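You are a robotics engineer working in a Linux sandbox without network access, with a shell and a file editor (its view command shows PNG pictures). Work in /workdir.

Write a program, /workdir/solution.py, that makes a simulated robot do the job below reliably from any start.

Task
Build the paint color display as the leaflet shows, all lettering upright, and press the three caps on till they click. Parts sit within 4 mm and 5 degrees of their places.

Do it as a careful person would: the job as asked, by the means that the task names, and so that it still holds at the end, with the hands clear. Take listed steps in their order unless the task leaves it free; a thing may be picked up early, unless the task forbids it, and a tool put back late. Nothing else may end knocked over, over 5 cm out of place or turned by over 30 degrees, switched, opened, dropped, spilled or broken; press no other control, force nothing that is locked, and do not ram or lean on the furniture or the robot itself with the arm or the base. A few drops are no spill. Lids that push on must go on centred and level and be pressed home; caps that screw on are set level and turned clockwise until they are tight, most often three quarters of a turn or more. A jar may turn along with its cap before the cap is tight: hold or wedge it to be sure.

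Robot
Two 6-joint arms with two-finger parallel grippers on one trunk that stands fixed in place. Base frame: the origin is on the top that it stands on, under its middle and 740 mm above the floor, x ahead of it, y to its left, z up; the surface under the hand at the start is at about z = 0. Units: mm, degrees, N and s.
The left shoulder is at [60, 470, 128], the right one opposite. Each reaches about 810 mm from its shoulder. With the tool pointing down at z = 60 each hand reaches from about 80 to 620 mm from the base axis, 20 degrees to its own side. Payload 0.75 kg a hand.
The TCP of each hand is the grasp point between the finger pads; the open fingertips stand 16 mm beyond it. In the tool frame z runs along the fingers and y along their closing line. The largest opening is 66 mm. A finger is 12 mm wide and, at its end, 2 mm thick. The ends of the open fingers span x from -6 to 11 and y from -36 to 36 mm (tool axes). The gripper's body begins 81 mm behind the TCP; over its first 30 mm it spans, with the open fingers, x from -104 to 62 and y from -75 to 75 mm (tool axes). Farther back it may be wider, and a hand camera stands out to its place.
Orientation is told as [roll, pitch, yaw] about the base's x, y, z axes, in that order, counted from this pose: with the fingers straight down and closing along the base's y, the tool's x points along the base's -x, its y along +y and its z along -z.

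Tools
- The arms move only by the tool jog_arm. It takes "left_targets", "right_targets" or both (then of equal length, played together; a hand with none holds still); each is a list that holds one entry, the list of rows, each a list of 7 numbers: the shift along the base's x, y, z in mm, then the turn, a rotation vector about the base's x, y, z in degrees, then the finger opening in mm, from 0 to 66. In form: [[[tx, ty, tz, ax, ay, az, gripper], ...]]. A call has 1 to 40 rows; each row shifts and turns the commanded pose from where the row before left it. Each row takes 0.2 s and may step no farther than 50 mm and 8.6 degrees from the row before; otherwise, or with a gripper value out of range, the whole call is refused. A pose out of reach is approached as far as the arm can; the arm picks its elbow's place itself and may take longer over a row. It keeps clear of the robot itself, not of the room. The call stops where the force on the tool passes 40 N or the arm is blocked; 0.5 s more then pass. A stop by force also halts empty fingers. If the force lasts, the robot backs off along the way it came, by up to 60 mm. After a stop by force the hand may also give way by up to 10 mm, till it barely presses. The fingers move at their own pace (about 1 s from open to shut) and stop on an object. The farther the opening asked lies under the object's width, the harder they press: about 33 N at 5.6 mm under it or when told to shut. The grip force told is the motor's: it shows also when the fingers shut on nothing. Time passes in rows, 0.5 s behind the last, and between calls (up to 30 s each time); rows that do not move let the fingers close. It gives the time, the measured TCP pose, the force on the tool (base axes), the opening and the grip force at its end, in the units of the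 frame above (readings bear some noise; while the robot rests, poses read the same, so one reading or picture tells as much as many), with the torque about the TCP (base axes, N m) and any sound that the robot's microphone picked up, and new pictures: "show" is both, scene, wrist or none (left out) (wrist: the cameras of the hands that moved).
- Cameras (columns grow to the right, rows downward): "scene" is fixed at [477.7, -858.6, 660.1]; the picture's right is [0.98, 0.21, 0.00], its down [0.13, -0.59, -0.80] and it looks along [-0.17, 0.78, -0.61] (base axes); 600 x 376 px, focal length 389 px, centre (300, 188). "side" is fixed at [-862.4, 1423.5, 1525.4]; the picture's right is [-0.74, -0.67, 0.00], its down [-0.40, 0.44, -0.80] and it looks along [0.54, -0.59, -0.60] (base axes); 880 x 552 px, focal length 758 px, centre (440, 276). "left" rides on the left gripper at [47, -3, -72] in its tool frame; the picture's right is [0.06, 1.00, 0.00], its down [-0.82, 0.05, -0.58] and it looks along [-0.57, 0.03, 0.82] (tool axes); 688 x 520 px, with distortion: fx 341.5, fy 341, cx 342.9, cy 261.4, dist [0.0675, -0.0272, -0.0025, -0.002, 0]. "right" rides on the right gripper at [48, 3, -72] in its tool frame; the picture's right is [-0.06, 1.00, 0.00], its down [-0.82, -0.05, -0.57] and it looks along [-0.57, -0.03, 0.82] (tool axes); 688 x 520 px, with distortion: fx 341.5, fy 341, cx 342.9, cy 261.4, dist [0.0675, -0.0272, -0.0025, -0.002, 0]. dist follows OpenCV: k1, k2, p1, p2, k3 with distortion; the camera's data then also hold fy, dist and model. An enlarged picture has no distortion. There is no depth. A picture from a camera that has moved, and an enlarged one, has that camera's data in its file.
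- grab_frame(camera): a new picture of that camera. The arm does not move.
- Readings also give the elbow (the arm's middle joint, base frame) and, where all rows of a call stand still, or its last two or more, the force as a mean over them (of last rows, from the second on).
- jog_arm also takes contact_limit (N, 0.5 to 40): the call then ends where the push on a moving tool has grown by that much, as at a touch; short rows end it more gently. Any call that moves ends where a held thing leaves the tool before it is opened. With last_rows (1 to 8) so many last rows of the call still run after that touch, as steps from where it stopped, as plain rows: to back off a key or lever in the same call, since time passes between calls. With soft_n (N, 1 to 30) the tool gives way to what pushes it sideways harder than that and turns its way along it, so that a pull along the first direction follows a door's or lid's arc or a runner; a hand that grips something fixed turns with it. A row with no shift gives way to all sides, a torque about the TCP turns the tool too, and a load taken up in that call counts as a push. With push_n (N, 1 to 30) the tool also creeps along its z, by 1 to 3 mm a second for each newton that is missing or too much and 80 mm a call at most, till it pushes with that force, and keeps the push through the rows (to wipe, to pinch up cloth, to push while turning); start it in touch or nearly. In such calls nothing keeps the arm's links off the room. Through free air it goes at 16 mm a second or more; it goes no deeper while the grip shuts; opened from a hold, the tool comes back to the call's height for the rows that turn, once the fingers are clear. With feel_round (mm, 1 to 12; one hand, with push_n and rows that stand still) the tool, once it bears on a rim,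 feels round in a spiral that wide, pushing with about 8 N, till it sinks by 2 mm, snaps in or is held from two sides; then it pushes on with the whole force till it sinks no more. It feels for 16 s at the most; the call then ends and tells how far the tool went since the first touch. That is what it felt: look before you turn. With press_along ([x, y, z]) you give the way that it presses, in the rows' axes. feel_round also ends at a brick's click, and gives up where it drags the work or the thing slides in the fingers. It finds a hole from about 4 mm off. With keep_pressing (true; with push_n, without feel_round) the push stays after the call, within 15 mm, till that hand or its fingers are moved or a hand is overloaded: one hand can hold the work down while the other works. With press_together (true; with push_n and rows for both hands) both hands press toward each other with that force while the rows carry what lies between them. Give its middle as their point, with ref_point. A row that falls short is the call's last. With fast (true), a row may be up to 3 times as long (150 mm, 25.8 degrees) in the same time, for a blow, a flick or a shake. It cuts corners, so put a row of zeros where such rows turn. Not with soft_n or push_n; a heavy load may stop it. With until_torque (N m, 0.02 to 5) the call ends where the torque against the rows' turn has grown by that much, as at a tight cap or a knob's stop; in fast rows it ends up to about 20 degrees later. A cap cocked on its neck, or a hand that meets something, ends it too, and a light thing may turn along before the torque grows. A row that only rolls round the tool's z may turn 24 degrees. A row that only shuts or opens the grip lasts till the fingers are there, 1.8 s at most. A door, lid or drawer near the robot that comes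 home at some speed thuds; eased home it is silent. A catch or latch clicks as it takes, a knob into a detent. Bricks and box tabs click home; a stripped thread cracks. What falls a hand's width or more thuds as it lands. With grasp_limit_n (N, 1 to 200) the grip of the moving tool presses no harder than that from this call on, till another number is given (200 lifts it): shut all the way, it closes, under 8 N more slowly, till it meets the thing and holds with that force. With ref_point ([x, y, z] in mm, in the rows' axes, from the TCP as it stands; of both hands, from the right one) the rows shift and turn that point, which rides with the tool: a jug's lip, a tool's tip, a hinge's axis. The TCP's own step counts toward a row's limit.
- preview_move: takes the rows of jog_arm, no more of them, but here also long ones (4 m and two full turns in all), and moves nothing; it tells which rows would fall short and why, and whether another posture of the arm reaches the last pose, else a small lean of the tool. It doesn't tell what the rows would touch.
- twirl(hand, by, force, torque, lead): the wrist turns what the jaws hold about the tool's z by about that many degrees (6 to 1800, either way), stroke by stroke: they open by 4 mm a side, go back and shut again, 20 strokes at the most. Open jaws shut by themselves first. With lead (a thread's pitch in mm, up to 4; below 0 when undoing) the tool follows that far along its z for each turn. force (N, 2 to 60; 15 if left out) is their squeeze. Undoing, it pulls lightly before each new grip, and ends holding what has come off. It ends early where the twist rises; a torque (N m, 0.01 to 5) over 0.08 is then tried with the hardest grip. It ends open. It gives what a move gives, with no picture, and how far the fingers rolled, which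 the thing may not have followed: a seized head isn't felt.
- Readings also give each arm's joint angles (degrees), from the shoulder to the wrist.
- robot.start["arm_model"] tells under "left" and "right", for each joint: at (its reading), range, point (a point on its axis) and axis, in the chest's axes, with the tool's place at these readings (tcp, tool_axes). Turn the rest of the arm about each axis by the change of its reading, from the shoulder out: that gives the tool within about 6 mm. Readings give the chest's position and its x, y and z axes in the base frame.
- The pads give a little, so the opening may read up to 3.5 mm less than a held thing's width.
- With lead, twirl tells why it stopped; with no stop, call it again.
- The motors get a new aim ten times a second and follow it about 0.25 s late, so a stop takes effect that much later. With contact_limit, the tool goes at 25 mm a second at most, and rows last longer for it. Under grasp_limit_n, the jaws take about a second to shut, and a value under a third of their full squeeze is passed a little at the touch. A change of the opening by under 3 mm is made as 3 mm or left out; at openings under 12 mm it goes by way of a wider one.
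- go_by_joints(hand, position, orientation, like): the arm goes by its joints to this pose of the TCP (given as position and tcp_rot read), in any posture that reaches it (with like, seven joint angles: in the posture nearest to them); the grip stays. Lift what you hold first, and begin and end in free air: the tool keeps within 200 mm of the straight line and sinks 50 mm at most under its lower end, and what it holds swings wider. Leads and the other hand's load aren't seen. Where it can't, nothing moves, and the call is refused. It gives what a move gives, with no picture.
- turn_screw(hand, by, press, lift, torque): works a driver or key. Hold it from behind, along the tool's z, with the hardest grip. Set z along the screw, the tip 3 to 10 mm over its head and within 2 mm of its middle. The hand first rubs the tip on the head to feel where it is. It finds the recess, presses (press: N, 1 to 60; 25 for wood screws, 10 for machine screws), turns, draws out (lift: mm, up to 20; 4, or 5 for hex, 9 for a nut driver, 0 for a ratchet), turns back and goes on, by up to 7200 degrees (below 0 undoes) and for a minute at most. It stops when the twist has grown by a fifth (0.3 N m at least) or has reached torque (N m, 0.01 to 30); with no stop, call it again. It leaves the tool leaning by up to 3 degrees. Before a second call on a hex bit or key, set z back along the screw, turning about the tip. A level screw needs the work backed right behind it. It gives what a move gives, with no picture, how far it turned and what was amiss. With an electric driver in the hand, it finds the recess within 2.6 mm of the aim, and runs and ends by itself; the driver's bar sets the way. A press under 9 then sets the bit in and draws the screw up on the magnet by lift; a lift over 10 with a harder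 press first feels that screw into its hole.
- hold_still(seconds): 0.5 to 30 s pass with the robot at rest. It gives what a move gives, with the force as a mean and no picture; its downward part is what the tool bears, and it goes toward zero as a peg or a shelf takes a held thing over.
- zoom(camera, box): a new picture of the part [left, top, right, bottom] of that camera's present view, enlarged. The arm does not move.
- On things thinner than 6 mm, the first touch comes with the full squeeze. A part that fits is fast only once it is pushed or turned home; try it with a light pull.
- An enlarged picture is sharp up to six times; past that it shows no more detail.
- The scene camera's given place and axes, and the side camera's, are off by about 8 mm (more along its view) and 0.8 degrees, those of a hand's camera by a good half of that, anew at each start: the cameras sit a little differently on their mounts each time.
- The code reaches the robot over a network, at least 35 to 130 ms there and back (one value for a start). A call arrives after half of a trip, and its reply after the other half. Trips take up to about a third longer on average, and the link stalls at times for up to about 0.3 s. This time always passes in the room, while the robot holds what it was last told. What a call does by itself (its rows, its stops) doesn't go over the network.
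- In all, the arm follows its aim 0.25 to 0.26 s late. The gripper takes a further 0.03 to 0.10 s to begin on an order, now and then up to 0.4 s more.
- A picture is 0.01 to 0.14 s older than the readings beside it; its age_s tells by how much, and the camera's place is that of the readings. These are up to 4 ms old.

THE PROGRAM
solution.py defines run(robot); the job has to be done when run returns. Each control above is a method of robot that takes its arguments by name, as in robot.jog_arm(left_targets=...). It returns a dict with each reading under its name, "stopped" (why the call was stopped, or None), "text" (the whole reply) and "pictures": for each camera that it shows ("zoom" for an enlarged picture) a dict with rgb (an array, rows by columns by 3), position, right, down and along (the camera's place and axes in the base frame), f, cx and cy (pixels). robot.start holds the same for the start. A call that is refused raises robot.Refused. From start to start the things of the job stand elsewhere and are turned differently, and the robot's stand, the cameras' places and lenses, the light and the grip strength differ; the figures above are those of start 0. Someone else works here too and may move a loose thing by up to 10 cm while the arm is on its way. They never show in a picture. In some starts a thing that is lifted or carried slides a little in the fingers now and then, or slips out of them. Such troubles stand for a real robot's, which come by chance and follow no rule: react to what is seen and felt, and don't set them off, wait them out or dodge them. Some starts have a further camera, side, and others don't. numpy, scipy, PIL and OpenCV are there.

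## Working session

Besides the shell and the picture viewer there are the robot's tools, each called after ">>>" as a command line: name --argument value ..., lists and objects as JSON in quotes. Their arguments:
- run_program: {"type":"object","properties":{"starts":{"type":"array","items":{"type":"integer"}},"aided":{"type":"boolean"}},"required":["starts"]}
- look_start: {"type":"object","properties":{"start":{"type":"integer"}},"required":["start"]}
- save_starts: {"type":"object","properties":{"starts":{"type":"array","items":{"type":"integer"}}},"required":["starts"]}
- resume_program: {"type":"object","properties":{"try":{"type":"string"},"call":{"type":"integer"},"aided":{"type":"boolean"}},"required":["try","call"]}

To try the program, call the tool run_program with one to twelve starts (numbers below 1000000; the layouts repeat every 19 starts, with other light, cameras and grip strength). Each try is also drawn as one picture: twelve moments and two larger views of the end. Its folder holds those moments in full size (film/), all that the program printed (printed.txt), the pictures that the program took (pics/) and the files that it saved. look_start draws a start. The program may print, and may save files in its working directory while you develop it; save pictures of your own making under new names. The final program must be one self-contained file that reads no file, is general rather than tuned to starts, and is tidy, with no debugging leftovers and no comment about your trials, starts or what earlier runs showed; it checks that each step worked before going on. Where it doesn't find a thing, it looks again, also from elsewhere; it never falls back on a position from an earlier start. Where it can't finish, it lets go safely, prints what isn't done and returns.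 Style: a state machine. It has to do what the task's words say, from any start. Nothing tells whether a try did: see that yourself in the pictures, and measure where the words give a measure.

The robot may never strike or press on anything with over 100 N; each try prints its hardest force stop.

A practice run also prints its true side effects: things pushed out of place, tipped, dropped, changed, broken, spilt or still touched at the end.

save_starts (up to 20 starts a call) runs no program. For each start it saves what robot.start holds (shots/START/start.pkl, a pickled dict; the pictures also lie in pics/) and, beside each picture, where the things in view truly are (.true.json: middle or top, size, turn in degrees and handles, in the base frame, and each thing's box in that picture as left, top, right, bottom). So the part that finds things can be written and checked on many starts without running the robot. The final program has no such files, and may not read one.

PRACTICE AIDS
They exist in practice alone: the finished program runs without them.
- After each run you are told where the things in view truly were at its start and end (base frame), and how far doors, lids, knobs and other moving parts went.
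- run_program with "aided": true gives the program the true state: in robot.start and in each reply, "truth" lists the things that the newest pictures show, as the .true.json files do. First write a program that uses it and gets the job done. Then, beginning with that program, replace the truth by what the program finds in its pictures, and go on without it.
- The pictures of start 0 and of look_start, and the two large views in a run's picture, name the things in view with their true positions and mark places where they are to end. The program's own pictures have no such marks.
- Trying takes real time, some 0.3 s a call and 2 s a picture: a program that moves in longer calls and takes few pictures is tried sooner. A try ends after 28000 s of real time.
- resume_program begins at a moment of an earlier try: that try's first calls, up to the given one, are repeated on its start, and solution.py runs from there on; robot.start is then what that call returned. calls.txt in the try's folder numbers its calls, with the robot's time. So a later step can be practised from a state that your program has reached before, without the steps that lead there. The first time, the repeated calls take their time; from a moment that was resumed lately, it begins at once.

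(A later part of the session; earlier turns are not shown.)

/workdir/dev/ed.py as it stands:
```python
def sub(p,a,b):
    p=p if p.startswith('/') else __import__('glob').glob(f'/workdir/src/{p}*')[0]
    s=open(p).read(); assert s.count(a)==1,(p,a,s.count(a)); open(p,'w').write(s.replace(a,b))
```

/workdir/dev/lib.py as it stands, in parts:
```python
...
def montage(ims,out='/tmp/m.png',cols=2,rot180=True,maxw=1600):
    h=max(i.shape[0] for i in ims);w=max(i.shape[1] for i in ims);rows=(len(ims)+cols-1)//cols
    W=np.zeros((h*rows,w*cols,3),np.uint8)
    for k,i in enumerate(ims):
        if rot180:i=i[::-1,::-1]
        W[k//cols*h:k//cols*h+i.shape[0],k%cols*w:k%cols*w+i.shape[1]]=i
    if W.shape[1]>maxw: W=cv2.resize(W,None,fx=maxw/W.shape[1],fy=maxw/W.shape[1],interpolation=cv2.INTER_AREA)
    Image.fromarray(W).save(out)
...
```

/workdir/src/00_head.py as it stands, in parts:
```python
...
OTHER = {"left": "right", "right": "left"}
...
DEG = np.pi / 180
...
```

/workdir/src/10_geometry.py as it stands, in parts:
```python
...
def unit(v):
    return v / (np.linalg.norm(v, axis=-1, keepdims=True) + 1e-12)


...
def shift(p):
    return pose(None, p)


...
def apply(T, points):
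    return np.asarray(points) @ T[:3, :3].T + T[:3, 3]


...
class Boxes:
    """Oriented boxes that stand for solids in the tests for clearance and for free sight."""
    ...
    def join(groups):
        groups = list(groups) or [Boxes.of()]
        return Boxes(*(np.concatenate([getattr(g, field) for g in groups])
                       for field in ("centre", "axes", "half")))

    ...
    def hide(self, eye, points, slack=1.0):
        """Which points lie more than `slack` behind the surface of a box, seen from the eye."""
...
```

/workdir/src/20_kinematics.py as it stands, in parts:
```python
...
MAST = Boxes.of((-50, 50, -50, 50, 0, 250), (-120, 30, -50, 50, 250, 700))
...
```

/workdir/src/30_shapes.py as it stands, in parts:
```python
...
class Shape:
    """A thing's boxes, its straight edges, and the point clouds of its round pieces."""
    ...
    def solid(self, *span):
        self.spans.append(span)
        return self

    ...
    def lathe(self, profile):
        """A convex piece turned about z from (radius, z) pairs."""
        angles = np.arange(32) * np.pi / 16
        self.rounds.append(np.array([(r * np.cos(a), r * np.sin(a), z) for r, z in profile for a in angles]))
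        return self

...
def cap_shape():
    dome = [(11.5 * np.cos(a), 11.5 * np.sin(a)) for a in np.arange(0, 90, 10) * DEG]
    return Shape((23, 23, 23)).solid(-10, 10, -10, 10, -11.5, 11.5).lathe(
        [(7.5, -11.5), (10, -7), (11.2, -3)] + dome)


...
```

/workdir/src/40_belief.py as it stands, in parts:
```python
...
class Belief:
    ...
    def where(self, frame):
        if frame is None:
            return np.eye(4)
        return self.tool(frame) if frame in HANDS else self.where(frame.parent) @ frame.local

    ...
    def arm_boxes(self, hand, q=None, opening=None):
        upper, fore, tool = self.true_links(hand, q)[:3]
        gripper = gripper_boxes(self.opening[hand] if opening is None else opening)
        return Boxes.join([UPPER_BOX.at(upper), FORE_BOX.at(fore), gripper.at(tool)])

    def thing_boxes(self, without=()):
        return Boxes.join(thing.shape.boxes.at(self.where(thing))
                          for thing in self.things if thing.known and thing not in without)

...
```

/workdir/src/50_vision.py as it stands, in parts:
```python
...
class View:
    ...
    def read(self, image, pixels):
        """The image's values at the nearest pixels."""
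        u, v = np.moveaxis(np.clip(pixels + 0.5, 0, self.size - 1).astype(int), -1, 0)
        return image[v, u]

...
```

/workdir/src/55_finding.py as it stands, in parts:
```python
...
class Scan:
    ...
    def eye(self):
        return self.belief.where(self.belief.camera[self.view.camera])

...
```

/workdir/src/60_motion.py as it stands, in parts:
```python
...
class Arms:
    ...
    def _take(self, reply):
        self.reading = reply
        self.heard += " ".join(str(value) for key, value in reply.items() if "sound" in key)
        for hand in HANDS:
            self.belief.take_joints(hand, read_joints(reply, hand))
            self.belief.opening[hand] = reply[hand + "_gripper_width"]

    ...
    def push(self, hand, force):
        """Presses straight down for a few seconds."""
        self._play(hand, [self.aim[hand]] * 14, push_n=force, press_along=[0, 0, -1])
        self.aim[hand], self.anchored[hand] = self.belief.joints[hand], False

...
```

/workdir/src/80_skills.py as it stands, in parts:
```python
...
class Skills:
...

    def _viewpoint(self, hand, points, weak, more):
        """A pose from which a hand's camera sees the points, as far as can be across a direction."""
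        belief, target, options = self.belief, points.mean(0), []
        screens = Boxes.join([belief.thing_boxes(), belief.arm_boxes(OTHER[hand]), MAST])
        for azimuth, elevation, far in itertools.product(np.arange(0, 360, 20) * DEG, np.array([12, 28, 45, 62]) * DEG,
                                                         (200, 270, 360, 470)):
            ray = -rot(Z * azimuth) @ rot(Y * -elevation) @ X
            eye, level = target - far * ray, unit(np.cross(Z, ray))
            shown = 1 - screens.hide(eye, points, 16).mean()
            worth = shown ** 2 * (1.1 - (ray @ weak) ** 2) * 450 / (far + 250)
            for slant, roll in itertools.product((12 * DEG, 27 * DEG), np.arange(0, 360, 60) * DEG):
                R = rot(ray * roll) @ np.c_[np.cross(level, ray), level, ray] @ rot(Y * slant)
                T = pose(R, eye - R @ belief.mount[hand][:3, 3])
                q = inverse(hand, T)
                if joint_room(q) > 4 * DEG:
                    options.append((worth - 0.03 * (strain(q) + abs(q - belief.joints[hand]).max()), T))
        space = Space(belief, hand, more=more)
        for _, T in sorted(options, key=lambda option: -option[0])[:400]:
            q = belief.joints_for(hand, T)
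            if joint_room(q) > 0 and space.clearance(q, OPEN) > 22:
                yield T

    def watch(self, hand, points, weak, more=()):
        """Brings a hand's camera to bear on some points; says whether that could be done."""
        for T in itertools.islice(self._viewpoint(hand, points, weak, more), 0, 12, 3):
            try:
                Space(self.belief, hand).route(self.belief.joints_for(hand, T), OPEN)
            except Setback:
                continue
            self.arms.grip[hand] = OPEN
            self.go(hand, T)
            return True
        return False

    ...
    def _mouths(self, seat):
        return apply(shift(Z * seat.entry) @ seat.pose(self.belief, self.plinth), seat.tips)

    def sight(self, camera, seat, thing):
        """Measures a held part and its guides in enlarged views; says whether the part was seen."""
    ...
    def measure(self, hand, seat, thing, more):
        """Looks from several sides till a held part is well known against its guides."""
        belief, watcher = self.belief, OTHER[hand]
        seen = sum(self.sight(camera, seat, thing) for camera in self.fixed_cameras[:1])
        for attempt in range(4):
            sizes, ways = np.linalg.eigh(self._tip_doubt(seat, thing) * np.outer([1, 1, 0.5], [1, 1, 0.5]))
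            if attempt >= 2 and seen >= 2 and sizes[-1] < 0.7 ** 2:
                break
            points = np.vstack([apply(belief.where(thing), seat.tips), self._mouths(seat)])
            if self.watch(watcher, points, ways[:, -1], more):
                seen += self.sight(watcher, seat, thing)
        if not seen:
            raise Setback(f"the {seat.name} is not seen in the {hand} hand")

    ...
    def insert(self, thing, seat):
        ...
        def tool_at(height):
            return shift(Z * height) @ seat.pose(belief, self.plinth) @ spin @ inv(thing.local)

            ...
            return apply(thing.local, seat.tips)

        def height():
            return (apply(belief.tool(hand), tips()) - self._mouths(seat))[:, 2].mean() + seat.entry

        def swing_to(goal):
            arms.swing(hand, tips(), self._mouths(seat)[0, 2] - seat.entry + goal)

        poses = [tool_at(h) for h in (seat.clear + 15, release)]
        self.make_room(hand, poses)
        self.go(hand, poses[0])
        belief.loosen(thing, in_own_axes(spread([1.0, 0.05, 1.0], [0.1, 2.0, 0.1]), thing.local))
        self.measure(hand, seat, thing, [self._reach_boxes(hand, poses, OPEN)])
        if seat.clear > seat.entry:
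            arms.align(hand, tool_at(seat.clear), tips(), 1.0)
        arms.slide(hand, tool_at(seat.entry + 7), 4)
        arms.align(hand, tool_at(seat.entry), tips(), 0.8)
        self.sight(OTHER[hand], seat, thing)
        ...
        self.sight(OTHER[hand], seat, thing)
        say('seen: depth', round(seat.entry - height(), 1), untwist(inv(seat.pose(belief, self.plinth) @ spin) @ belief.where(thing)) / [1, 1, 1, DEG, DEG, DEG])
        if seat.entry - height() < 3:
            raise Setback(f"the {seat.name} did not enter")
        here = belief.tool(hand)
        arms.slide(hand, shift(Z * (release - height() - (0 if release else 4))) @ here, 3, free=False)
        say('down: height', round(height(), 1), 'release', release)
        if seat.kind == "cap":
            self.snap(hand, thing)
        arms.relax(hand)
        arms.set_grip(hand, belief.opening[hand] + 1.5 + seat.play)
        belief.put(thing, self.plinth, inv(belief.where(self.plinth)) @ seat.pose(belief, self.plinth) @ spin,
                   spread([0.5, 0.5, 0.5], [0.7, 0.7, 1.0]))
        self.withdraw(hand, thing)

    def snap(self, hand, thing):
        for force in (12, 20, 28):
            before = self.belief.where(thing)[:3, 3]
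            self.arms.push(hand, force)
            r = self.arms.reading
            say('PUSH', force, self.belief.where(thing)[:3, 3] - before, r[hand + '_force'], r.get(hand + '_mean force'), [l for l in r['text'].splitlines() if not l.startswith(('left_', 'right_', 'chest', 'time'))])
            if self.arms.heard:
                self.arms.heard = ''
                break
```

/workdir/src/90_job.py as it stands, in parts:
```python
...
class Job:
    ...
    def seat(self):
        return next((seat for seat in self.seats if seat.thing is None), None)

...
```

```bash
cd /workdir; cat dev/b.sh dev/build.py dev/hooks.py dev/main.py dev/lib.py dev/log.sh dev/ov.py dev/ed.py dev/tplan.py; ls dev dev/bel; cat /tmp/exp.py
```

```text
#!/bin/bash
# dev/b.sh [stop] [run call]: dev build
cd /workdir
R=None; [ -n "$2" ] && R="'/workdir/runs/$2/state/$(printf %04d $3).pkl'"
(echo "STOP=${1:-99}; RESUME=$R"; cat dev/main.py $EXP) > /tmp/main.py; python dev/build.py /tmp/main.py
"""python dev/build.py [main.py]: concatenates src into solution.py; with an argument, adds the dev hooks and that file"""
import glob,sys
text='\n\n'.join(open(f).read().rstrip('\n')+'\n' for f in sorted(glob.glob('/workdir/src/[0-9]*.py')))
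if len(sys.argv)>1:
    text+='\n\n'+open('/workdir/dev/hooks.py').read()
    if sys.argv[1]!='-': text+='\n\n'+open(sys.argv[1]).read()
compile(text,'solution.py','exec'); open('/workdir/solution.py','w').write(text); print(text.count('\n'),'lines')
# ======== development hooks (never in the final program)
import pickle,time,os,json
np.set_printoptions(precision=2,suppress=True,linewidth=200)
KEEP=True
DEV=dict(n=0,truth=[],calls=0,t0=time.time(),pending=None,time=0)
def say(*a): print(f"[{DEV['calls']} {DEV['time']:.0f}s]",*a,flush=True)
class Wrap:
    def __init__(s,r): s._r=r; s.start=r.start; s.Refused=r.Refused; DEV['truth']=r.start.get('truth') or []
    def __getattr__(s,n):
        f=getattr(s._r,n)
        def g(**k):
            DEV['calls']+=1; r=f(**k); DEV['time']=r.get('time_s',DEV['time'])
            if r.get('truth'): DEV['truth']=r['truth']
            for key in r:
                if 'sound' in key or 'heard' in key: say('SOUND',key,r[key])
            if r.get('stopped'): say('STOPPED',r['stopped'])
            return r
        return g
def flush_overlay():
    p=DEV['pending']
    if not p: return
    if p.get('raw') and KEEP:
        os.makedirs('raw',exist_ok=True); v=p['view']; pickle.dump((v.camera,v.f,v.centre,cv2.imencode('.jpg',v.rgb,[1,97])[1],p['raw']),open(f"raw/{p['n']:04d}.pkl",'wb'))
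    DEV['pending']=None; im=np.clip(p['view'].rgb*1.25,0,255).astype(np.uint8); txt=[]
    for name,px,m,ok,t in p['fits']:
        for u,k in zip(px,m): cv2.circle(im,tuple(np.round(u).astype(int)),1,((0,255,0) if ok else (0,200,255)) if k>.4 else (255,0,0),-1)
        txt.append(t)
    if p['view'].camera in HANDS: im=np.ascontiguousarray(im[::-1,::-1])
    cv2.putText(im,f"{p['n']} {p['view'].camera}",(4,16),0,.6,(255,0,255),2)
    os.makedirs('ov',exist_ok=True); cv2.imwrite(f"ov/{p['n']:04d}.jpg",im[...,::-1],[1,88])
    say(f"  pic{p['n']} {p['view'].camera} f{p['view'].f:.0f}",' '.join(txt))
_scan0=Eyes._scan
def _scan(self,view):
    flush_overlay(); DEV['pending']=dict(view=view,n=DEV['calls'],fits=[]); return _scan0(self,view)
Eyes._scan=_scan
def note_fit(f,ok):
    p=DEV['pending']
    if p and f.view is p['view'] and hasattr(f,'match') and len(f.match)==len(f.pixels):
        d=untwist(inv(f.expected)@f.pose)
        if p['view'].f>400: p.setdefault('raw',[]).append((f.thing.name,f.thing.kind,f.pose,f.support,ok,(f.screens.centre,f.screens.axes,f.screens.half)))
        p['fits'].append((f.thing.name,f.pixels,f.match,ok,f"{'' if ok else '!'}{f.thing.name}:{f.support:.2f}/{f.surprise:.1f}"+(f"/{np.linalg.norm(d[:3]):.1f}mm" if f.thing.kind!='fingers' else '')))
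_acc0=Fit.accept
def _acc(f): note_fit(f,True); _acc0(f)
Fit.accept=_acc
_run0=Fit.run
def _run(f,start=None):
    DEV.setdefault('last',f); return _run0(f,start)
Fit.run=_run
_track0=Eyes.track
def _track(self,scan,thing,*a,**k):
    DEV.pop('last',None); r=_track0(self,scan,thing,*a,**k)
    if r is False: note_fit(DEV['last'],False)
    return r
Eyes.track=_track
def dump_belief(b,name):
    d=dict(P=b.P,error=b.error,joints=b.joints,opening=b.opening,mount=b.mount,
        frames={k:{n:f.local for n,f in getattr(b,k).items()} for k in('base','camera','fingers')},
        things=[(t.name,t.kind,t.known,t.parent if t.parent is None or t.parent in HANDS else b.things.index(t.parent),t.local) for t in b.things])
    pickle.dump(d,open(name,'wb'))
def save_job(job):
    """pickles the job's whole state for a resume at this call"""
    sk=job.skills; os.makedirs('state',exist_ok=True); sh={id(v):k for k,v in SHAPES.items()}
    class P(pickle.Pickler):
        def persistent_id(s,o):
            if o is job.robot: return 'robot'
            if id(o) in sh: return 'shape:'+sh[id(o)]
            if o is sk.eyes.frames: return 'frames'
            if o is sk.arms.reading: return 'reading'
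            if isinstance(o,type) and o.__name__ in CLASSES: return 'class:'+o.__name__
    def flat(o): return o
    d=dict(job=job,frames={c:dict(f=v.f,centre=v.centre,size=v.size,valid=np.packbits(v.valid)) for c,v in sk.eyes.frames.items()})
    P(open(f"state/{DEV['calls']:04d}.pkl",'wb')).dump(d)
CLASSES={'Job','Skills','Belief','Frame','Arms','Eyes','Seat','Plan','Hold','Grip','Boxes'}
def load_job(path,robot):
    frames={}
    class U(pickle.Unpickler):
        def persistent_load(s,k):
            return robot if k=='robot' else frames if k=='frames' else robot.start if k=='reading' else SHAPES[k[6:]] if k.startswith('shape') else globals()[k[6:]]
    d=U(open(path,'rb')).load()
    for c,v in d['frames'].items():
        w=View.__new__(View); w.camera,w.f,w.centre,w.size=c,v['f'],v['centre'],v['size']; w.valid=np.unpackbits(v['valid'])[:w.size.prod()].reshape(w.size[::-1])>0; frames[c]=w
    return d['job']
def gd(h):
    if h is None: return ''
    g=h.grip; T=g.tool@PAD; z=T[:3,2]
    return f"{h.hand[0].upper()}{'E' if abs(g.tool[2,1])>.7 else ''}x{T[0,3]:.0f}p{np.degrees(np.arccos(min(1,abs(z[1] if abs(g.tool[2,1])>.7 else z[2])))):.0f}{'' if np.allclose(h.skew,np.eye(4)) else 'skew'}"
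def truth_line(job):
    b=job.belief; pl=[t for t in DEV['truth'] if t['name']=='display plinth']
    if not pl: return
    P=inv(pose(rot(Z*pl[0]['yaw']*DEG),pl[0]['centre'])); out=[]
    for t in DEV['truth']:
        p=apply(P,t['centre'])
        if t is not pl[0] and abs(p[0])<135 and abs(p[1])<50: out.append(f"{t['name'].split()[0]}{np.round(p).astype(int).tolist()}y{(t['yaw']-pl[0]['yaw']+90)%180-90:.0f}t{t.get('tilt',0)}".replace(' ',''))
    say('TRUTH plinth',pl[0]['centre'],pl[0]['yaw'],*out)
def _state(name):
    f=getattr(Job,name)
    @functools.wraps(f)
    def g(self):
        flush_overlay(); n=sum(s.thing is not None for s in self.seats); p=self.plan
        if name=='choose' and n!=DEV.get('n_done'): truth_line(self); DEV['n_done']=n
        if n>=STOP and name=='choose': return None
        say('STATE',name,n,self.seat and self.seat.name,*([p.thing.name,f'{p.cost:.1f}',gd(p.first),p.way,gd(p.second)] if name in('pick','insert','hand_over','set_down') else []),f'cpu {time.process_time():.0f}')
        if name!='survey': save_job(self)
        return f(self)
    setattr(Job,name,g)
for _n in [n for n,f in vars(Job).items() if callable(f) and n not in('run','__init__') and not n.startswith('_')]: _state(_n)
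def run(robot):
    robot=Wrap(robot)
    try:
        if RESUME:
            job=load_job(RESUME,robot); DEV['calls']=int(RESUME[-8:-4])
            for a,b in zip(job.seats,leaflet_steps()): a.__dict__.update({k:v for k,v in b.__dict__.items() if k not in('thing','posts')})
        else: job=Job(robot)
        experiment(job) if 'experiment' in globals() else job.run()
    except Exception:
        import traceback; print(traceback.format_exc())
    flush_overlay(); say('END',f"{time.time()-DEV['t0']:.0f}s wall"); print(' '*2500)
"""loads the src modules as one namespace, plus drawing helpers"""
import glob,pickle,sys,time
for _f in sorted(glob.glob('/workdir/src/[0-9]*.py')): exec(compile(open(_f).read(),_f,'exec'))
from PIL import Image
np.set_printoptions(precision=2,suppress=True,linewidth=200)
def montage(ims,out='/tmp/m.png',cols=2,rot180=True,maxw=1600):
    h=max(i.shape[0] for i in ims);w=max(i.shape[1] for i in ims);rows=(len(ims)+cols-1)//cols
    W=np.zeros((h*rows,w*cols,3),np.uint8)
    for k,i in enumerate(ims):
        if rot180:i=i[::-1,::-1]
        W[k//cols*h:k//cols*h+i.shape[0],k%cols*w:k%cols*w+i.shape[1]]=i
    if W.shape[1]>maxw: W=cv2.resize(W,None,fx=maxw/W.shape[1],fy=maxw/W.shape[1],interpolation=cv2.INTER_AREA)
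    Image.fromarray(W).save(out)
def bright(v,g=1.3): return np.clip(v.rgb*g,0,255).astype(np.uint8)
def draw_fit(im,f,s=1):
    if f.count>=10 and hasattr(f,'match') and len(f.match)==len(f.pixels):
        for u,m in zip(f.pixels,f.match): cv2.circle(im,tuple(np.round((u+.5)*s-.5).astype(int)),1,(0,255,0) if m>.4 else (255,0,0),-1)
def draw_boxes(im,v,B,col=(255,255,0)):
    S=np.array(list(itertools.product((-1,1),repeat=3)))
    for c,R,h in zip(B.centre,B.axes,B.half):
        P=c+(S*h)@R.T
        for i in range(8):
            for b in(1,2,4):
                if not i&b and P[i,2]>5 and P[i|b,2]>5:
                    cv2.line(im,*[tuple(np.clip(np.round(v.pixels(P[k])),-9999,9999).astype(int)) for k in(i,i|b)],col,1)
KIND={'display plinth':'plinth','grooved post':'post','top rail':'rail','china post cap':'cap','title sign':'sign'}
def kind_of(t): return KIND.get(t['name'],'slat' if 'slat' in t['name'] else None)
def truth_pose(t):
    R=rot(Z*t['yaw']*DEG)
    if t.get('tilt',0)>60: R=R@rot(X*np.pi/2)
    return pose(R,t['centre'])
def start_of(s):
    return pickle.load(open(f'/workdir/shots/{s%19}/start.pkl','rb'))
def plot(series,w=520,h=400,title=''):
    im=np.full((h,w,3),255,np.uint8); A=np.vstack(series); lo,hi=A.min(0),A.max(0); hi=np.maximum(hi,lo+1e-9)
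    f=lambda p:(int(30+(p[0]-lo[0])/(hi[0]-lo[0])*(w-45)),int(h-20-(p[1]-lo[1])/(hi[1]-lo[1])*(h-45)))
    for S,c in zip(series,itertools.cycle([(0,0,255),(255,0,0),(0,150,0),(0,0,0),(200,120,0)])):
        for p,q in zip(S,S[1:]): cv2.line(im,f(p),f(q),c,1)
        for p in S: cv2.circle(im,f(p),2,c,-1)
    cv2.putText(im,f'{title} x {lo[0]:.2f}..{hi[0]:.2f} y {lo[1]:.2f}..{hi[1]:.2f}',(5,14),0,.45,(0,0,0)); return im
import re,json
def truth_of(s):
    out=[];cur=None
    for l in open('/workdir/dev/truth.txt'):
        if l.startswith('start'): cur=int(l.split()[1]); continue
        if cur==s%19:
            m=re.match(r'\s*(.*?)\s+\[(.*?)\] \[(.*?)\] yaw (\S+) tilt (\S+)',l)
            out.append(dict(name=m[1],centre=np.array(eval(m[2])),yaw=float(m[4]),tilt=float(m[5])))
    return out
def load_belief(path,s):
    d=pickle.load(open(path,'rb')); st=start_of(s)
    st=dict(st); st['pictures']={k:v for k,v in st['pictures'].items() if k in d['frames']['camera']}
    if 'side' in d['frames']['camera'] and 'side' not in st['pictures']: st['pictures']['side']=start_of(0)['pictures']['side']
    b=Belief(st)
    for n,k,known,parent,local in d['things']: b.add(n,k)
    for t,(n,k,known,parent,local) in zip(b.things,d['things']):
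        t.known,t.local=known,local; t.parent=parent if parent is None or parent in HANDS else b.things[parent]
    b.P,b.error,b.joints,b.opening,b.mount=d['P'],d['error'],d['joints'],d['opening'],d['mount']
    for k,v in d['frames'].items():
        for n,l in v.items(): getattr(b,k)[n].local=l
    b.surveyed=True
    return b
#!/bin/bash
# dev/log.sh run [from-pattern] [width]
sed -n "/${2:-STATE choose}/,\$p" /workdir/runs/$1/printed.txt | grep -v '^ *$' | sed 's/ cpu [0-9]*//; s/ [0-9]*s\]/]/; s/  */ /g' | cut -c1-${3:-200}
"""python dev/ov.py run n1 n2 ...: montage of overlays"""
exec(open('/workdir/dev/lib.py').read())
ims=[np.array(Image.open(f'/workdir/runs/{sys.argv[1]}/ov/{int(n):04d}.jpg')) for n in sys.argv[2:]]
montage(ims,cols=min(len(ims),2 if len(ims)<5 else 3),rot180=False,maxw=1500)
def sub(p,a,b):
    p=p if p.startswith('/') else __import__('glob').glob(f'/workdir/src/{p}*')[0]
    s=open(p).read(); assert s.count(a)==1,(p,a,s.count(a)); open(p,'w').write(s.replace(a,b))
exec(open('/workdir/dev/lib.py').read())
def gd(g):
    T=g.tool@PAD; z=T[:3,2]
    return f"{'E' if g.width==32 else ''}x{T[0,3]:.0f}p{np.degrees(np.arcsin(np.clip(np.hypot(z[0],z[1]) if g.width!=32 else abs(z[0]),0,1))):.0f}"
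for s in map(int,sys.argv[1:]):
    b=load_belief(f'/workdir/dev/bel/{s}.pkl',s); pl=b.things[0]; out=[]; t0=time.time()
    for seat in leaflet_steps():
        cands=[t for t in b.things if t.known and t.name==seat.name and t.parent is not pl]
        if not cands: continue
        p=min((Planner(b,pl,t).plan(seat) for t in cands),key=lambda p:p.cost); seat.thing=p.thing
        if p.cost==np.inf: out.append(f'{seat.name}:NONE({len(Planner(b,pl,p.thing).picks())})')
        else:
            last=p.second or p.first; h=Planner(b,pl,p.thing).placing(seat,last.hand,last.grip)[2]
            out.append(f"{seat.name}:{p.cost:.1f}{p.first.hand[0].upper()}{gd(p.first.grip)}"+(f">{p.way}>{last.hand[0].upper()}{gd(last.grip)}" if p.second else '')+(f"h{h:.0f}" if h else ''))
        b.put(p.thing,pl,seat.place,spread(.5,.5))
    print(s,f'{time.time()-t0:.0f}s',' '.join(out),flush=True)
dev:
__pycache__
b.sh
bel
build.py
cal1.pkl
cmp.py
ed.py
fit0.py
hooks.py
kin.py
lib.py
log.sh
main.py
mkbel.py
mont.py
ov.py
pfit.py
tplan.py
truth.txt
xlib.py

dev/bel:
0.pkl
1.pkl
10.pkl
11.pkl
12.pkl
13.pkl
14.pkl
15.pkl
16.pkl
17.pkl
18.pkl
2.pkl
3.pkl
4.pkl
5.pkl
6.pkl
7.pkl
8.pkl
9.pkl
def experiment(job):
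    sk=job.skills; b=job.belief; cap=[t for t in b.things if t.kind=='cap']; cap=min(cap,key=lambda t:np.linalg.norm(b.where(t)[:2,3]-[354,-167])); out=[]
    p=b.where(cap)[:3,3]
    for el,az in((14,-60),(30,-130),(12,-120)):
        ray=-rot(Z*az*DEG)@rot(Y*-el*DEG)@X; level=unit(np.cross(Z,ray)); done=False
        for far in(220,280,340):
          for slant in(27,12,35):
            for roll in(0,180,60,-60,120,-120,90,-90):
                R=rot(ray*roll*DEG)@np.c_[np.cross(level,ray),level,ray]@rot(Y*slant*DEG); T=pose(R,p-far*ray-R@b.mount['right'][:3,3])
                q=b.joints_for('right',T)
                if not done and joint_room(q)>0 and Space(b,'right').clearance(q,OPEN)>15:
                    sk.go('right',T); sk.eyes.study('right'); sc=sk.eyes.close('right',p[None],20); done=True
                    out.append((sc.view.rgb,sc.view.f,sc.view.centre,b.relative(cap,b.camera['right'])[0])); say(el,az,far)
    pickle.dump(out,open('cap.pkl','wb'))
```

```bash
cd /workdir; cat runs/021_start18/printed.txt | grep -v '^ *$' | tail -20; cat > /tmp/c1.py <<'E'
exec(open('/workdir/dev/lib.py').read())
d=pickle.load(open('/workdir/runs/021_start18/cap.pkl','rb'))
ims=[]
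for rgb,f,c,T in d:
    print(rgb.shape,f,c,T[:3,3], T[:3,2])
    im=np.clip(rgb*1.2,0,255).astype(np.uint8).copy()
    ims.append(im)
montage(ims,cols=2,rot180=False)
E
python /tmp/c1.py; grep -i cap dev/truth.txt | head -3
```

```text
[562 1148s]   pic561 right f342 plinth:0.54/1.0/0.5mm tray:0.51/0.8/0.6mm holder:0.73/1.7/0.7mm rail:0.78/1.2/0.7mm post:0.61/0.5/0.2mm post:0.72/0.5/0.1mm post:0.61/1.6/0.2mm pink:0.98/0.2/0.0mm cap:0.68/1.4/1.3mm !cap:0.37/0.3/0.1mm !cap:0.39/1.0/0.4mm !cap:0.37/0.3/0.1mm !cap:0.39/1.0/0.4mm
[562 1148s] 14 -60 220
[565 1156s]   pic562 right f2081 
[566 1156s]   pic565 right f342 plinth:0.70/1.0/1.1mm holder:0.84/1.6/1.1mm leaflet:0.74/0.6/0.3mm rail:0.58/1.5/0.7mm post:0.54/0.4/0.0mm black:0.57/0.5/0.2mm pink:0.87/0.6/0.3mm !cap:0.34/1.2/0.3mm cap:0.48/0.4/0.1mm !cap:0.34/1.2/0.3mm
[566 1156s] 30 -130 220
[569 1163s]   pic566 right f2046 
[570 1163s]   pic569 right f342 plinth:0.67/0.9/1.5mm holder:0.70/1.5/0.4mm leaflet:0.86/0.4/0.2mm rail:0.75/1.0/0.4mm post:0.52/1.5/0.3mm post:0.63/0.4/0.0mm green:0.64/0.4/0.2mm pink:0.51/0.8/0.2mm !cap:0.48/1.9/0.5mm !cap:0.43/0.2/0.0mm !cap:0.48/1.9/0.5mm !cap:0.43/0.2/0.0mm
[570 1163s] 12 -120 220
[570 1163s]   pic570 right f2078 
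[570 1163s] END 275s wall
(516, 688, 3) 2080.6 [ 366.5 1155.9] [ -2.01 -89.33 204.42] [0.06 0.99 0.15]
(516, 688, 3) 2046.3 [310.3 582. ] [  4.13 -35.38 223.37] [ 0.04  0.93 -0.37]
(516, 688, 3) 2077.8 [ 360.7 1084.5] [ -1.25 -84.71 210.44] [0.07 0.98 0.16]
   china post cap         [111.0, 0.0, 12.0] [23.0, 23.0, 23.0] yaw 74.0 tilt 0 
   china post cap         [316.0, -253.0, 12.0] [23.0, 23.0, 23.0] yaw -147.0 tilt 0 
   china post cap         [173.0, -37.0, 12.0] [23.0, 23.0, 23.0] yaw 165.0 tilt 0 
```

View /tmp/m.png

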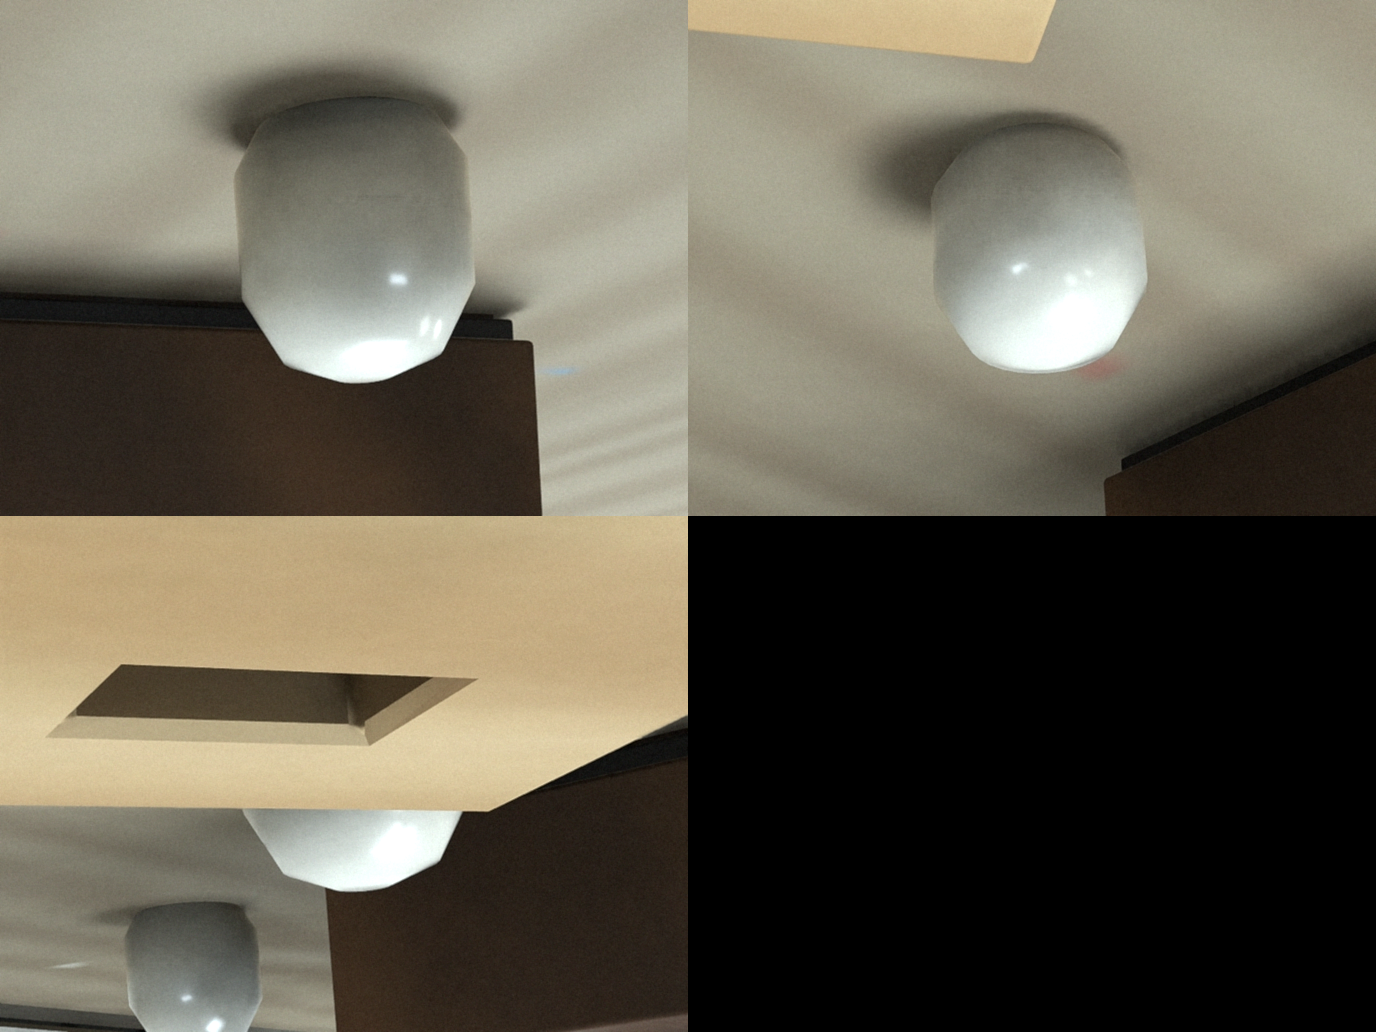

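```bash
cd /workdir; cat > /tmp/c2.py <<'E'
exec(open('/workdir/dev/lib.py').read())
from scipy.optimize import least_squares
d=pickle.load(open('/workdir/runs/021_start18/cap.pkl','rb'))
# hand-read silhouette points
pts=[np.array([(236,176),(238,230),(242,300),(262,333),(282,364),(320,377),(357,383),(400,372),(444,350),(460,316),(475,283),(472,220),(467,156),(454,136),(440,116),(410,102),(370,97),(330,98),(290,106),(268,118),(252,146)],float),
 np.array([(932,195),(933,240),(935,288),(950,323),(968,355),(1000,369),(1040,373),(1080,366),(1115,347),(1132,312),(1147,277),(1141,230),(1133,185),(1120,155),(1085,130),(1040,122),(1000,131),(962,155),(947,175)],float)-[688,0]]
def hull(prof,T,f,c):
    a=np.arange(96)*np.pi/48
    P=np.array([(r*np.cos(t),r*np.sin(t),z) for r,z in prof for t in a]); P=apply(T,P); return cv2.convexHull((P[:,:2]/P[:,2:]*f+c).astype(np.float32))
def prof(x): return [(x[0],-11.5),(11.5,x[1]),(11.5,x[2]),(x[3],x[4]),(x[5],11.5)]
def res(x):
    out=[]
    for k in range(2):
        rgb,f,c,T=d[k]; T=shift(x[6+3*k:9+3*k])@T; h=hull(prof(x),T,f,c)
        out+=[cv2.pointPolygonTest(h,tuple(map(float,p)),True) for p in pts[k]]
    return np.r_[out,0.05*x[5]]
r=least_squares(res,[9,-7,3,8,9,2,0,0,0,0,0,0],diff_step=None,x_scale=1,jac=lambda x:np.array([(res(x+e*.05)-res(x-e*.05))/.1 for e in np.eye(12)]).T)
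print(r.x,np.std(r.fun))
ims=[]
for k in range(2):
    rgb,f,c,T=d[k]; im=np.clip(rgb*1.2,0,255).astype(np.uint8).copy()
    cv2.polylines(im,[hull(prof(r.x),shift(r.x[6+3*k:9+3*k])@T,f,c).round().astype(int)],True,(255,0,0),1); ims.append(im)
montage(ims,cols=2,rot180=True)
E
python /tmp/c2.py
```

```text
[ 9.09 -7.32  3.49  8.66  9.27  3.48  1.02  0.16  1.07  0.29  0.16  0.83] 1.4886797008281103
```

View /tmp/m.png

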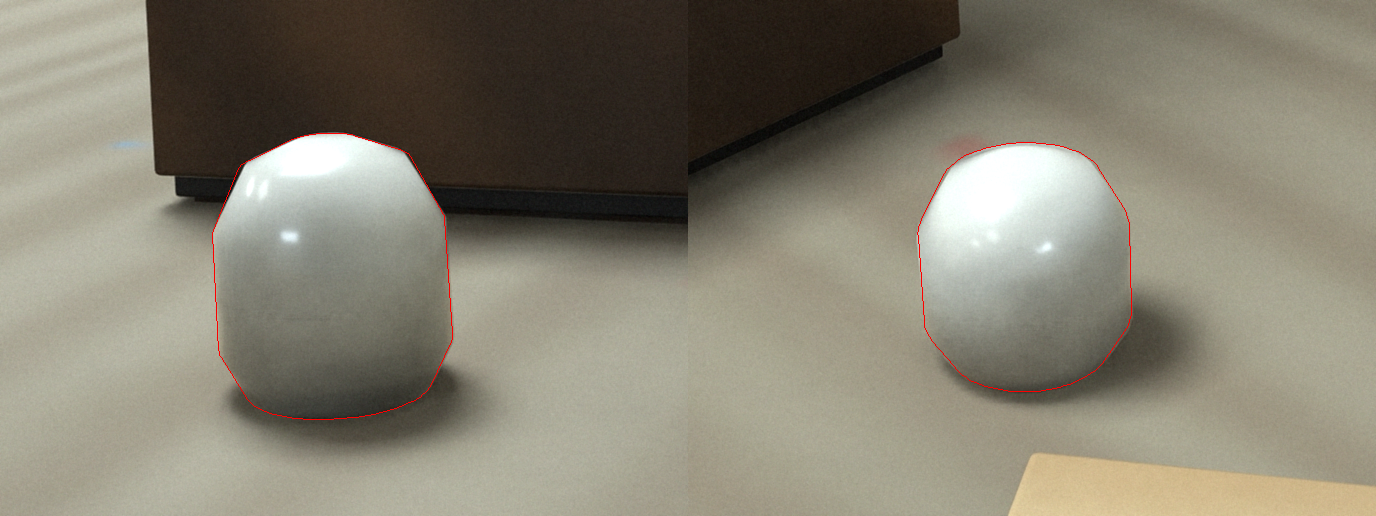

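```bash
cd /workdir; cat > /tmp/e.py <<'E'
exec(open('/workdir/dev/ed.py').read())
sub('30','''    dome = [(11.5 * np.cos(a), 11.5 * np.sin(a)) for a in np.arange(0, 90, 10) * DEG]
    return Shape((23, 23, 23)).solid(-10, 10, -10, 10, -11.5, 11.5).lathe(
        [(7.5, -11.5), (10, -7), (11.2, -3)] + dome)''','''    return Shape((23, 23, 23)).solid(-10, 10, -10, 10, -11.5, 11.5).lathe(
        [(9, -11.5), (11.5, -7.4), (11.5, 3.5), (8.6, 9.3), (3.5, 11.5)])''')
sub('80','''    def _viewpoint(self, hand, points, weak, more):
        """A pose from which a hand's camera sees the points, as far as can be across a direction."""
        belief, target, options = self.belief, points.mean(0), []
        screens = Boxes.join([belief.thing_boxes(), belief.arm_boxes(OTHER[hand]), MAST])
''','''    def _viewpoints(self, hand, points, weak, more, used):
        """Poses from which a hand's camera sees the points anew, and across the weak direction."""
        belief, target, options = self.belief, points.mean(0), []
        things, robot = belief.thing_boxes(), Boxes.join([belief.arm_boxes(OTHER[hand]), MAST])
''')
sub('80','''            shown = 1 - screens.hide(eye, points, 16).mean()
            worth = shown ** 2 * (1.1 - (ray @ weak) ** 2) * 450 / (far + 250)
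''','''            shown = 1 - (things.hide(eye, points, 16) | robot.hide(eye, points, 3)).mean()
            worth = shown ** 2 * (1.1 - (ray @ weak) ** 2) * 450 / (far + 250)
            worth *= np.prod([0.5 for place in used if ray @ unit(target - place) > 0.9])
''')
sub('80','''    def watch(self, hand, points, weak, more=()):''','''    def watch(self, hand, points, weak, more=(), used=()):''')
sub('80','self._viewpoint(hand, points, weak, more)','self._viewpoints(hand, points, weak, more, used)')
sub('80','''        belief, watcher = self.belief, OTHER[hand]
        seen =''','''        belief, watcher, used = self.belief, OTHER[hand], []
        seen =''')
sub('80','''            points = np.vstack([apply(belief.where(thing), seat.tips), self._mouths(seat)])
            if self.watch(watcher, points, ways[:, -1], more):
                seen += self.sight(watcher, seat, thing)
''','''            points = np.vstack([apply(belief.where(thing), [*seat.tips, (0, 0, 0)]), self._mouths(seat)])
            if self.watch(watcher, points, ways[:, -1], more, used):
                seen += self.sight(watcher, seat, thing)
                used.append(belief.where(belief.camera[watcher])[:3, 3])
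''')
E
python /tmp/e.py; grep -n "STATE" runs/020_start18/printed.txt | tail -6; ls runs/020_start18/state | tail -5; dev/b.sh 13 020_start18 558
```

```text
80:[534 1101s] STATE choose 11 rail cpu 19
81:[534 1101s] STATE insert 11 rail rail 0.1 Lx0p15 seat  cpu 19
92:[558 1138s] STATE choose 12 cap cpu 21
93:[558 1138s] STATE pick 12 cap cap 1.1 Lx0p30 seat  cpu 22
96:[572 1166s] STATE choose 12 cap cpu 23
97:[572 1166s] STATE insert 12 cap cap 0.2 Lx0p30 seat  cpu 23
0496.pkl
0521.pkl
0534.pkl
0558.pkl
0572.pkl
2066 lines
```

>>> resume_program --try "020_start18" --call 558 --aided true

```text
start 18: the program ran to its end; ended at 1214 s after 34 calls; force stops 0; side effects: none; picture: runs/022_start18/film.png
truly, at the start (base frame, mm): display plinth middle [336.0, 25.0, 17.0], turned -85.0 degrees; title sign middle [525.0, -332.0, 16.0], turned 81.0 degrees; top rail middle [227.0, -30.0, 6.0], turned -89.0 degrees; grooved post middle [313.0, -250.0, 93.0], turned -55.0 degrees; grooved post middle [351.0, -304.0, 93.0], turned -55.0 degrees; grooved post middle [389.0, -357.0, 93.0], turned -55.0 degrees; red sample slat middle [498.0, 288.0, 16.0], turned -81.0 degrees; orange sample slat middle [524.0, 369.0, 16.0], turned -166.0 degrees; yellow sample slat middle [481.0, 111.0, 16.0], turned 34.0 degrees; white sample slat middle [208.0, 277.0, 16.0], turned -168.0 degrees; black sample slat middle [173.0, 124.0, 16.0], turned -76.0 degrees; blue sample slat middle [376.0, 266.0, 22.0], turned -90.0 degrees; green sample slat middle [153.0, 359.0, 16.0], turned 19.0 degrees; pink sample slat middle [176.0, -88.0, 16.0], turned -110.0 degrees; china post cap middle [456.0, -53.0, 12.0], turned -91.0 degrees; china post cap middle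 [163.0, -191.0, 12.0], turned 66.0 degrees
truly, at the end (base frame, mm): display plinth middle [336.0, 24.0, 17.0], turned -85.0 degrees; title sign middle [525.0, -332.0, 16.0], turned 81.0 degrees; top rail middle [349.0, 26.0, 170.0], turned -85.0 degrees; grooved post middle [341.0, 125.0, 99.0], turned 95.0 degrees; grooved post middle [349.0, 26.0, 99.0], turned 95.0 degrees; grooved post middle [358.0, -74.0, 99.0], turned -85.0 degrees; red sample slat middle [345.0, 75.0, 50.0], turned -86.0 degrees; orange sample slat middle [346.0, 75.0, 82.0], turned 95.0 degrees; yellow sample slat middle [346.0, 76.0, 114.0], turned -85.0 degrees; white sample slat middle [346.0, 76.0, 146.0], turned -85.0 degrees; black sample slat middle [353.0, -24.0, 50.0], turned -85.0 degrees; blue sample slat middle [353.0, -25.0, 82.0], turned -85.0 degrees; green sample slat middle [353.0, -24.0, 114.0], turned 95.0 degrees; pink sample slat middle [354.0, -24.0, 146.0], turned 95.0 degrees; china post cap middle [456.0, -53.0, 12.0], turned -91.0 degrees; china post cap middle [341.0, 125.0, 188.0], turned 77.0 degrees
```

```bash
cd /workdir; dev/log.sh 022_start18 "STATE" 420; ls runs/022_start18/ov
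```

```text
[558] STATE pick 12 cap cap 1.1 Lx0p30 seat 
[565] pic564 left f342 left:0.98/0.1 holder:0.64/0.9/1.5mm cap:0.69/1.7/0.8mm cap:0.71/0.4/0.1mm
[571] pic565 left f1458 cap:0.49/0.2/0.0mm
[571] TRUTH plinth [336.0, 25.0, 17.0] -85.0 top[0,13,153]y0t0 grooved[-99,14,82]y0t0 grooved[0,14,82]y0t0 grooved[100,12,82]y0t0 red[-49,13,33]y-1t0 orange[-49,14,65]y-1t0 yellow[-49,14,97]y-1t0 white[-50,14,129]y0t0 black[50,13,33]y0t0 blue[49,13,65]y0t0 green[50,13,97]y-1t0 pink[50,13,129]y0t0
[571] STATE choose 12 cap
[571] STATE insert 12 cap cap 0.1 Lx0p31 seat 
[577] pic574 scene f3083 !plinth:0.24/0.1/0.0mm rail:0.73/0.4/0.2mm post:0.61/0.3/0.1mm post:0.79/0.1/0.0mm
[581] pic577 right f1040 rail:0.92/0.6/0.5mm !post:0.48/0.9/0.7mm cap:0.74/0.5/0.8mm
[583] pic581 right f1237 rail:0.77/1.4/1.2mm post:0.72/1.3/0.5mm cap:0.67/1.0/0.8mm
[583] aligned 0.45 h 5.1 sd [0.32 0.38 0.27]
[584] swung: depth 9.0
[585] pic583 right f1288 rail:0.73/0.9/0.1mm post:0.77/0.5/0.1mm cap:0.71/0.5/0.1mm
[585] seen: depth 9.4 [ 1.01 0.02 1.56 2.56 3.13 -0.44]
[586] down: height 0.8 release 0.0
[587] PUSH 12 [ 0.1 -1.13 -0.18] [1.0, -0.3, 13.3] [1.83, -0.09, 13.92] ["left joints allow a turn about the tool's z of: [300.0, -40.0]"]
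[588] SOUND heard snap
[588] PUSH 20 [ 0.79 -0.16 -0.95] [0.9, 2.2, 20.6] [1.16, 2.11, 20.37] ["left joints allow a turn about the tool's z of: [300.0, -50.0]", 'heard: snap']
[589] PUSH 28 [ 1.21 -1.33 -4.41] [0.7, 4.2, 32.1] [0.7, 4.39, 28.08] ["left joints allow a turn about the tool's z of: [300.0, -50.0]"]
[592] pic585 right f1324 rail:0.65/0.9/0.1mm post:0.84/0.8/0.1mm cap:0.71/0.3/0.5mm
[592] TRUTH plinth [336.0, 24.0, 17.0] -85.0 top[-1,13,153]y0t0 grooved[-100,14,82]y0t0 grooved[-1,13,82]y0t0 grooved[100,13,82]y0t0 red[-50,13,33]y-1t0 orange[-50,14,65]y0t0 yellow[-51,14,97]y0t0 white[-51,14,129]y0t0 black[49,13,33]y0t0 blue[50,13,65]y0t0 green[49,13,97]y0t0 pink[49,14,129]y0t0 china[-100,14,171]y-18t0
[592] END 77s wall
0564.jpg
0565.jpg
0574.jpg
0577.jpg
0581.jpg
0583.jpg
0585.jpg
```

```bash
cd /workdir; cat > /tmp/e.py <<'E'
exec(open('/workdir/dev/ed.py').read())
sub('60','''        self.heard += " ".join(str(value) for key, value in reply.items() if "sound" in key)
''','''        self.heard += str(reply.get("heard") or "")
''')
s=open('/workdir/src/80_skills.py').read(); i=s.index('    def snap(')
s=s[:i]+'''    def snap(self, hand):
        """Presses down, harder each time, till a cap is heard to click."""
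        for force in (10, 16, 22, 28):
            if "snap" not in self.arms.heard:
                self.arms.push(hand, force)
        return "snap" in self.arms.heard
'''
s=s.replace('self.snap(hand, thing)','self.snap(hand)').replace('''        poses = [tool_at(h) for h in (seat.clear + 15, release)]
''','''        poses, arms.heard = [tool_at(h) for h in (seat.clear + 15, release)], ""
''')
open('/workdir/src/80_skills.py','w').write(s)
E
python /tmp/e.py; dev/b.sh 99 020_start18 558; awk '{for(i=1;i<=NF;i++) if($i=="tilt" && $(i+1)!="0") print}' dev/truth.txt | head -20
```

```text
2063 lines
   title sign             [174.0, -246.0, 12.0] [120.0, 8.0, 32.0] yaw 102.0 tilt 97 
   yellow sample slat     [452.0, 91.0, 5.0] [88.0, 10.0, 32.0] yaw 13.0 tilt 90 
   red sample slat        [375.0, 135.0, 5.0] [88.0, 10.0, 32.0] yaw 175.0 tilt 90 
   title sign             [189.0, -26.0, 4.0] [120.0, 8.0, 32.0] yaw -102.0 tilt 90 
```

>>> resume_program --try "020_start18" --call 558 --aided true

```text
start 18: the program ran to its end; ended at 1360 s after 121 calls; force stops 0; side effects: none; picture: runs/023_start18/film.png
truly, at the start (base frame, mm): display plinth middle [336.0, 25.0, 17.0], turned -85.0 degrees; title sign middle [525.0, -332.0, 16.0], turned 81.0 degrees; top rail middle [227.0, -30.0, 6.0], turned -89.0 degrees; grooved post middle [313.0, -250.0, 93.0], turned -55.0 degrees; grooved post middle [351.0, -304.0, 93.0], turned -55.0 degrees; grooved post middle [389.0, -357.0, 93.0], turned -55.0 degrees; red sample slat middle [498.0, 288.0, 16.0], turned -81.0 degrees; orange sample slat middle [524.0, 369.0, 16.0], turned -166.0 degrees; yellow sample slat middle [481.0, 111.0, 16.0], turned 34.0 degrees; white sample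 slat middle [208.0, 277.0, 16.0], turned -168.0 degrees; black sample slat middle [173.0, 124.0, 16.0], turned -76.0 degrees; blue sample slat middle [376.0, 266.0, 22.0], turned -90.0 degrees; green sample slat middle [153.0, 359.0, 16.0], turned 19.0 degrees; pink sample slat middle [176.0, -88.0, 16.0], turned -110.0 degrees; china post cap middle [456.0, -53.0, 12.0], turned -91.0 degrees; china post cap middle [163.0, -191.0, 12.0], turned 66.0 degrees
truly, at the end (base frame, mm): display plinth middle [336.0, 25.0, 17.0], turned -85.0 degrees; title sign middle [525.0, -332.0, 16.0], turned 81.0 degrees; top rail middle [350.0, 26.0, 170.0], turned -85.0 degrees; grooved post middle [341.0, 125.0, 99.0], turned 95.0 degrees; grooved post middle [349.0, 26.0, 99.0], turned 95.0 degrees; grooved post middle [358.0, -74.0, 99.0], turned -85.0 degrees; red sample slat middle [345.0, 76.0, 50.0], turned -86.0 degrees; yellow sample slat middle [346.0, 76.0, 114.0], turned -85.0 degrees; white sample slat middle [346.0, 76.0, 146.0], turned -85.0 degrees; black sample slat middle [353.0, -24.0, 50.0], turned -85.0 degrees; blue sample slat middle [353.0, -23.0, 82.0], turned -85.0 degrees; green sample slat middle [354.0, -23.0, 114.0], turned 95.0 degrees; pink sample slat middle [354.0, -23.0, 146.0], turned 95.0 degrees; china post cap middle [349.0, 26.0, 188.0], turned -108.0 degrees; china post cap middle [341.0, 125.0, 188.0], turned 79.0 degrees; china post cap middle [358.0, -74.0, 188.0], turned 22.0 degrees
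```

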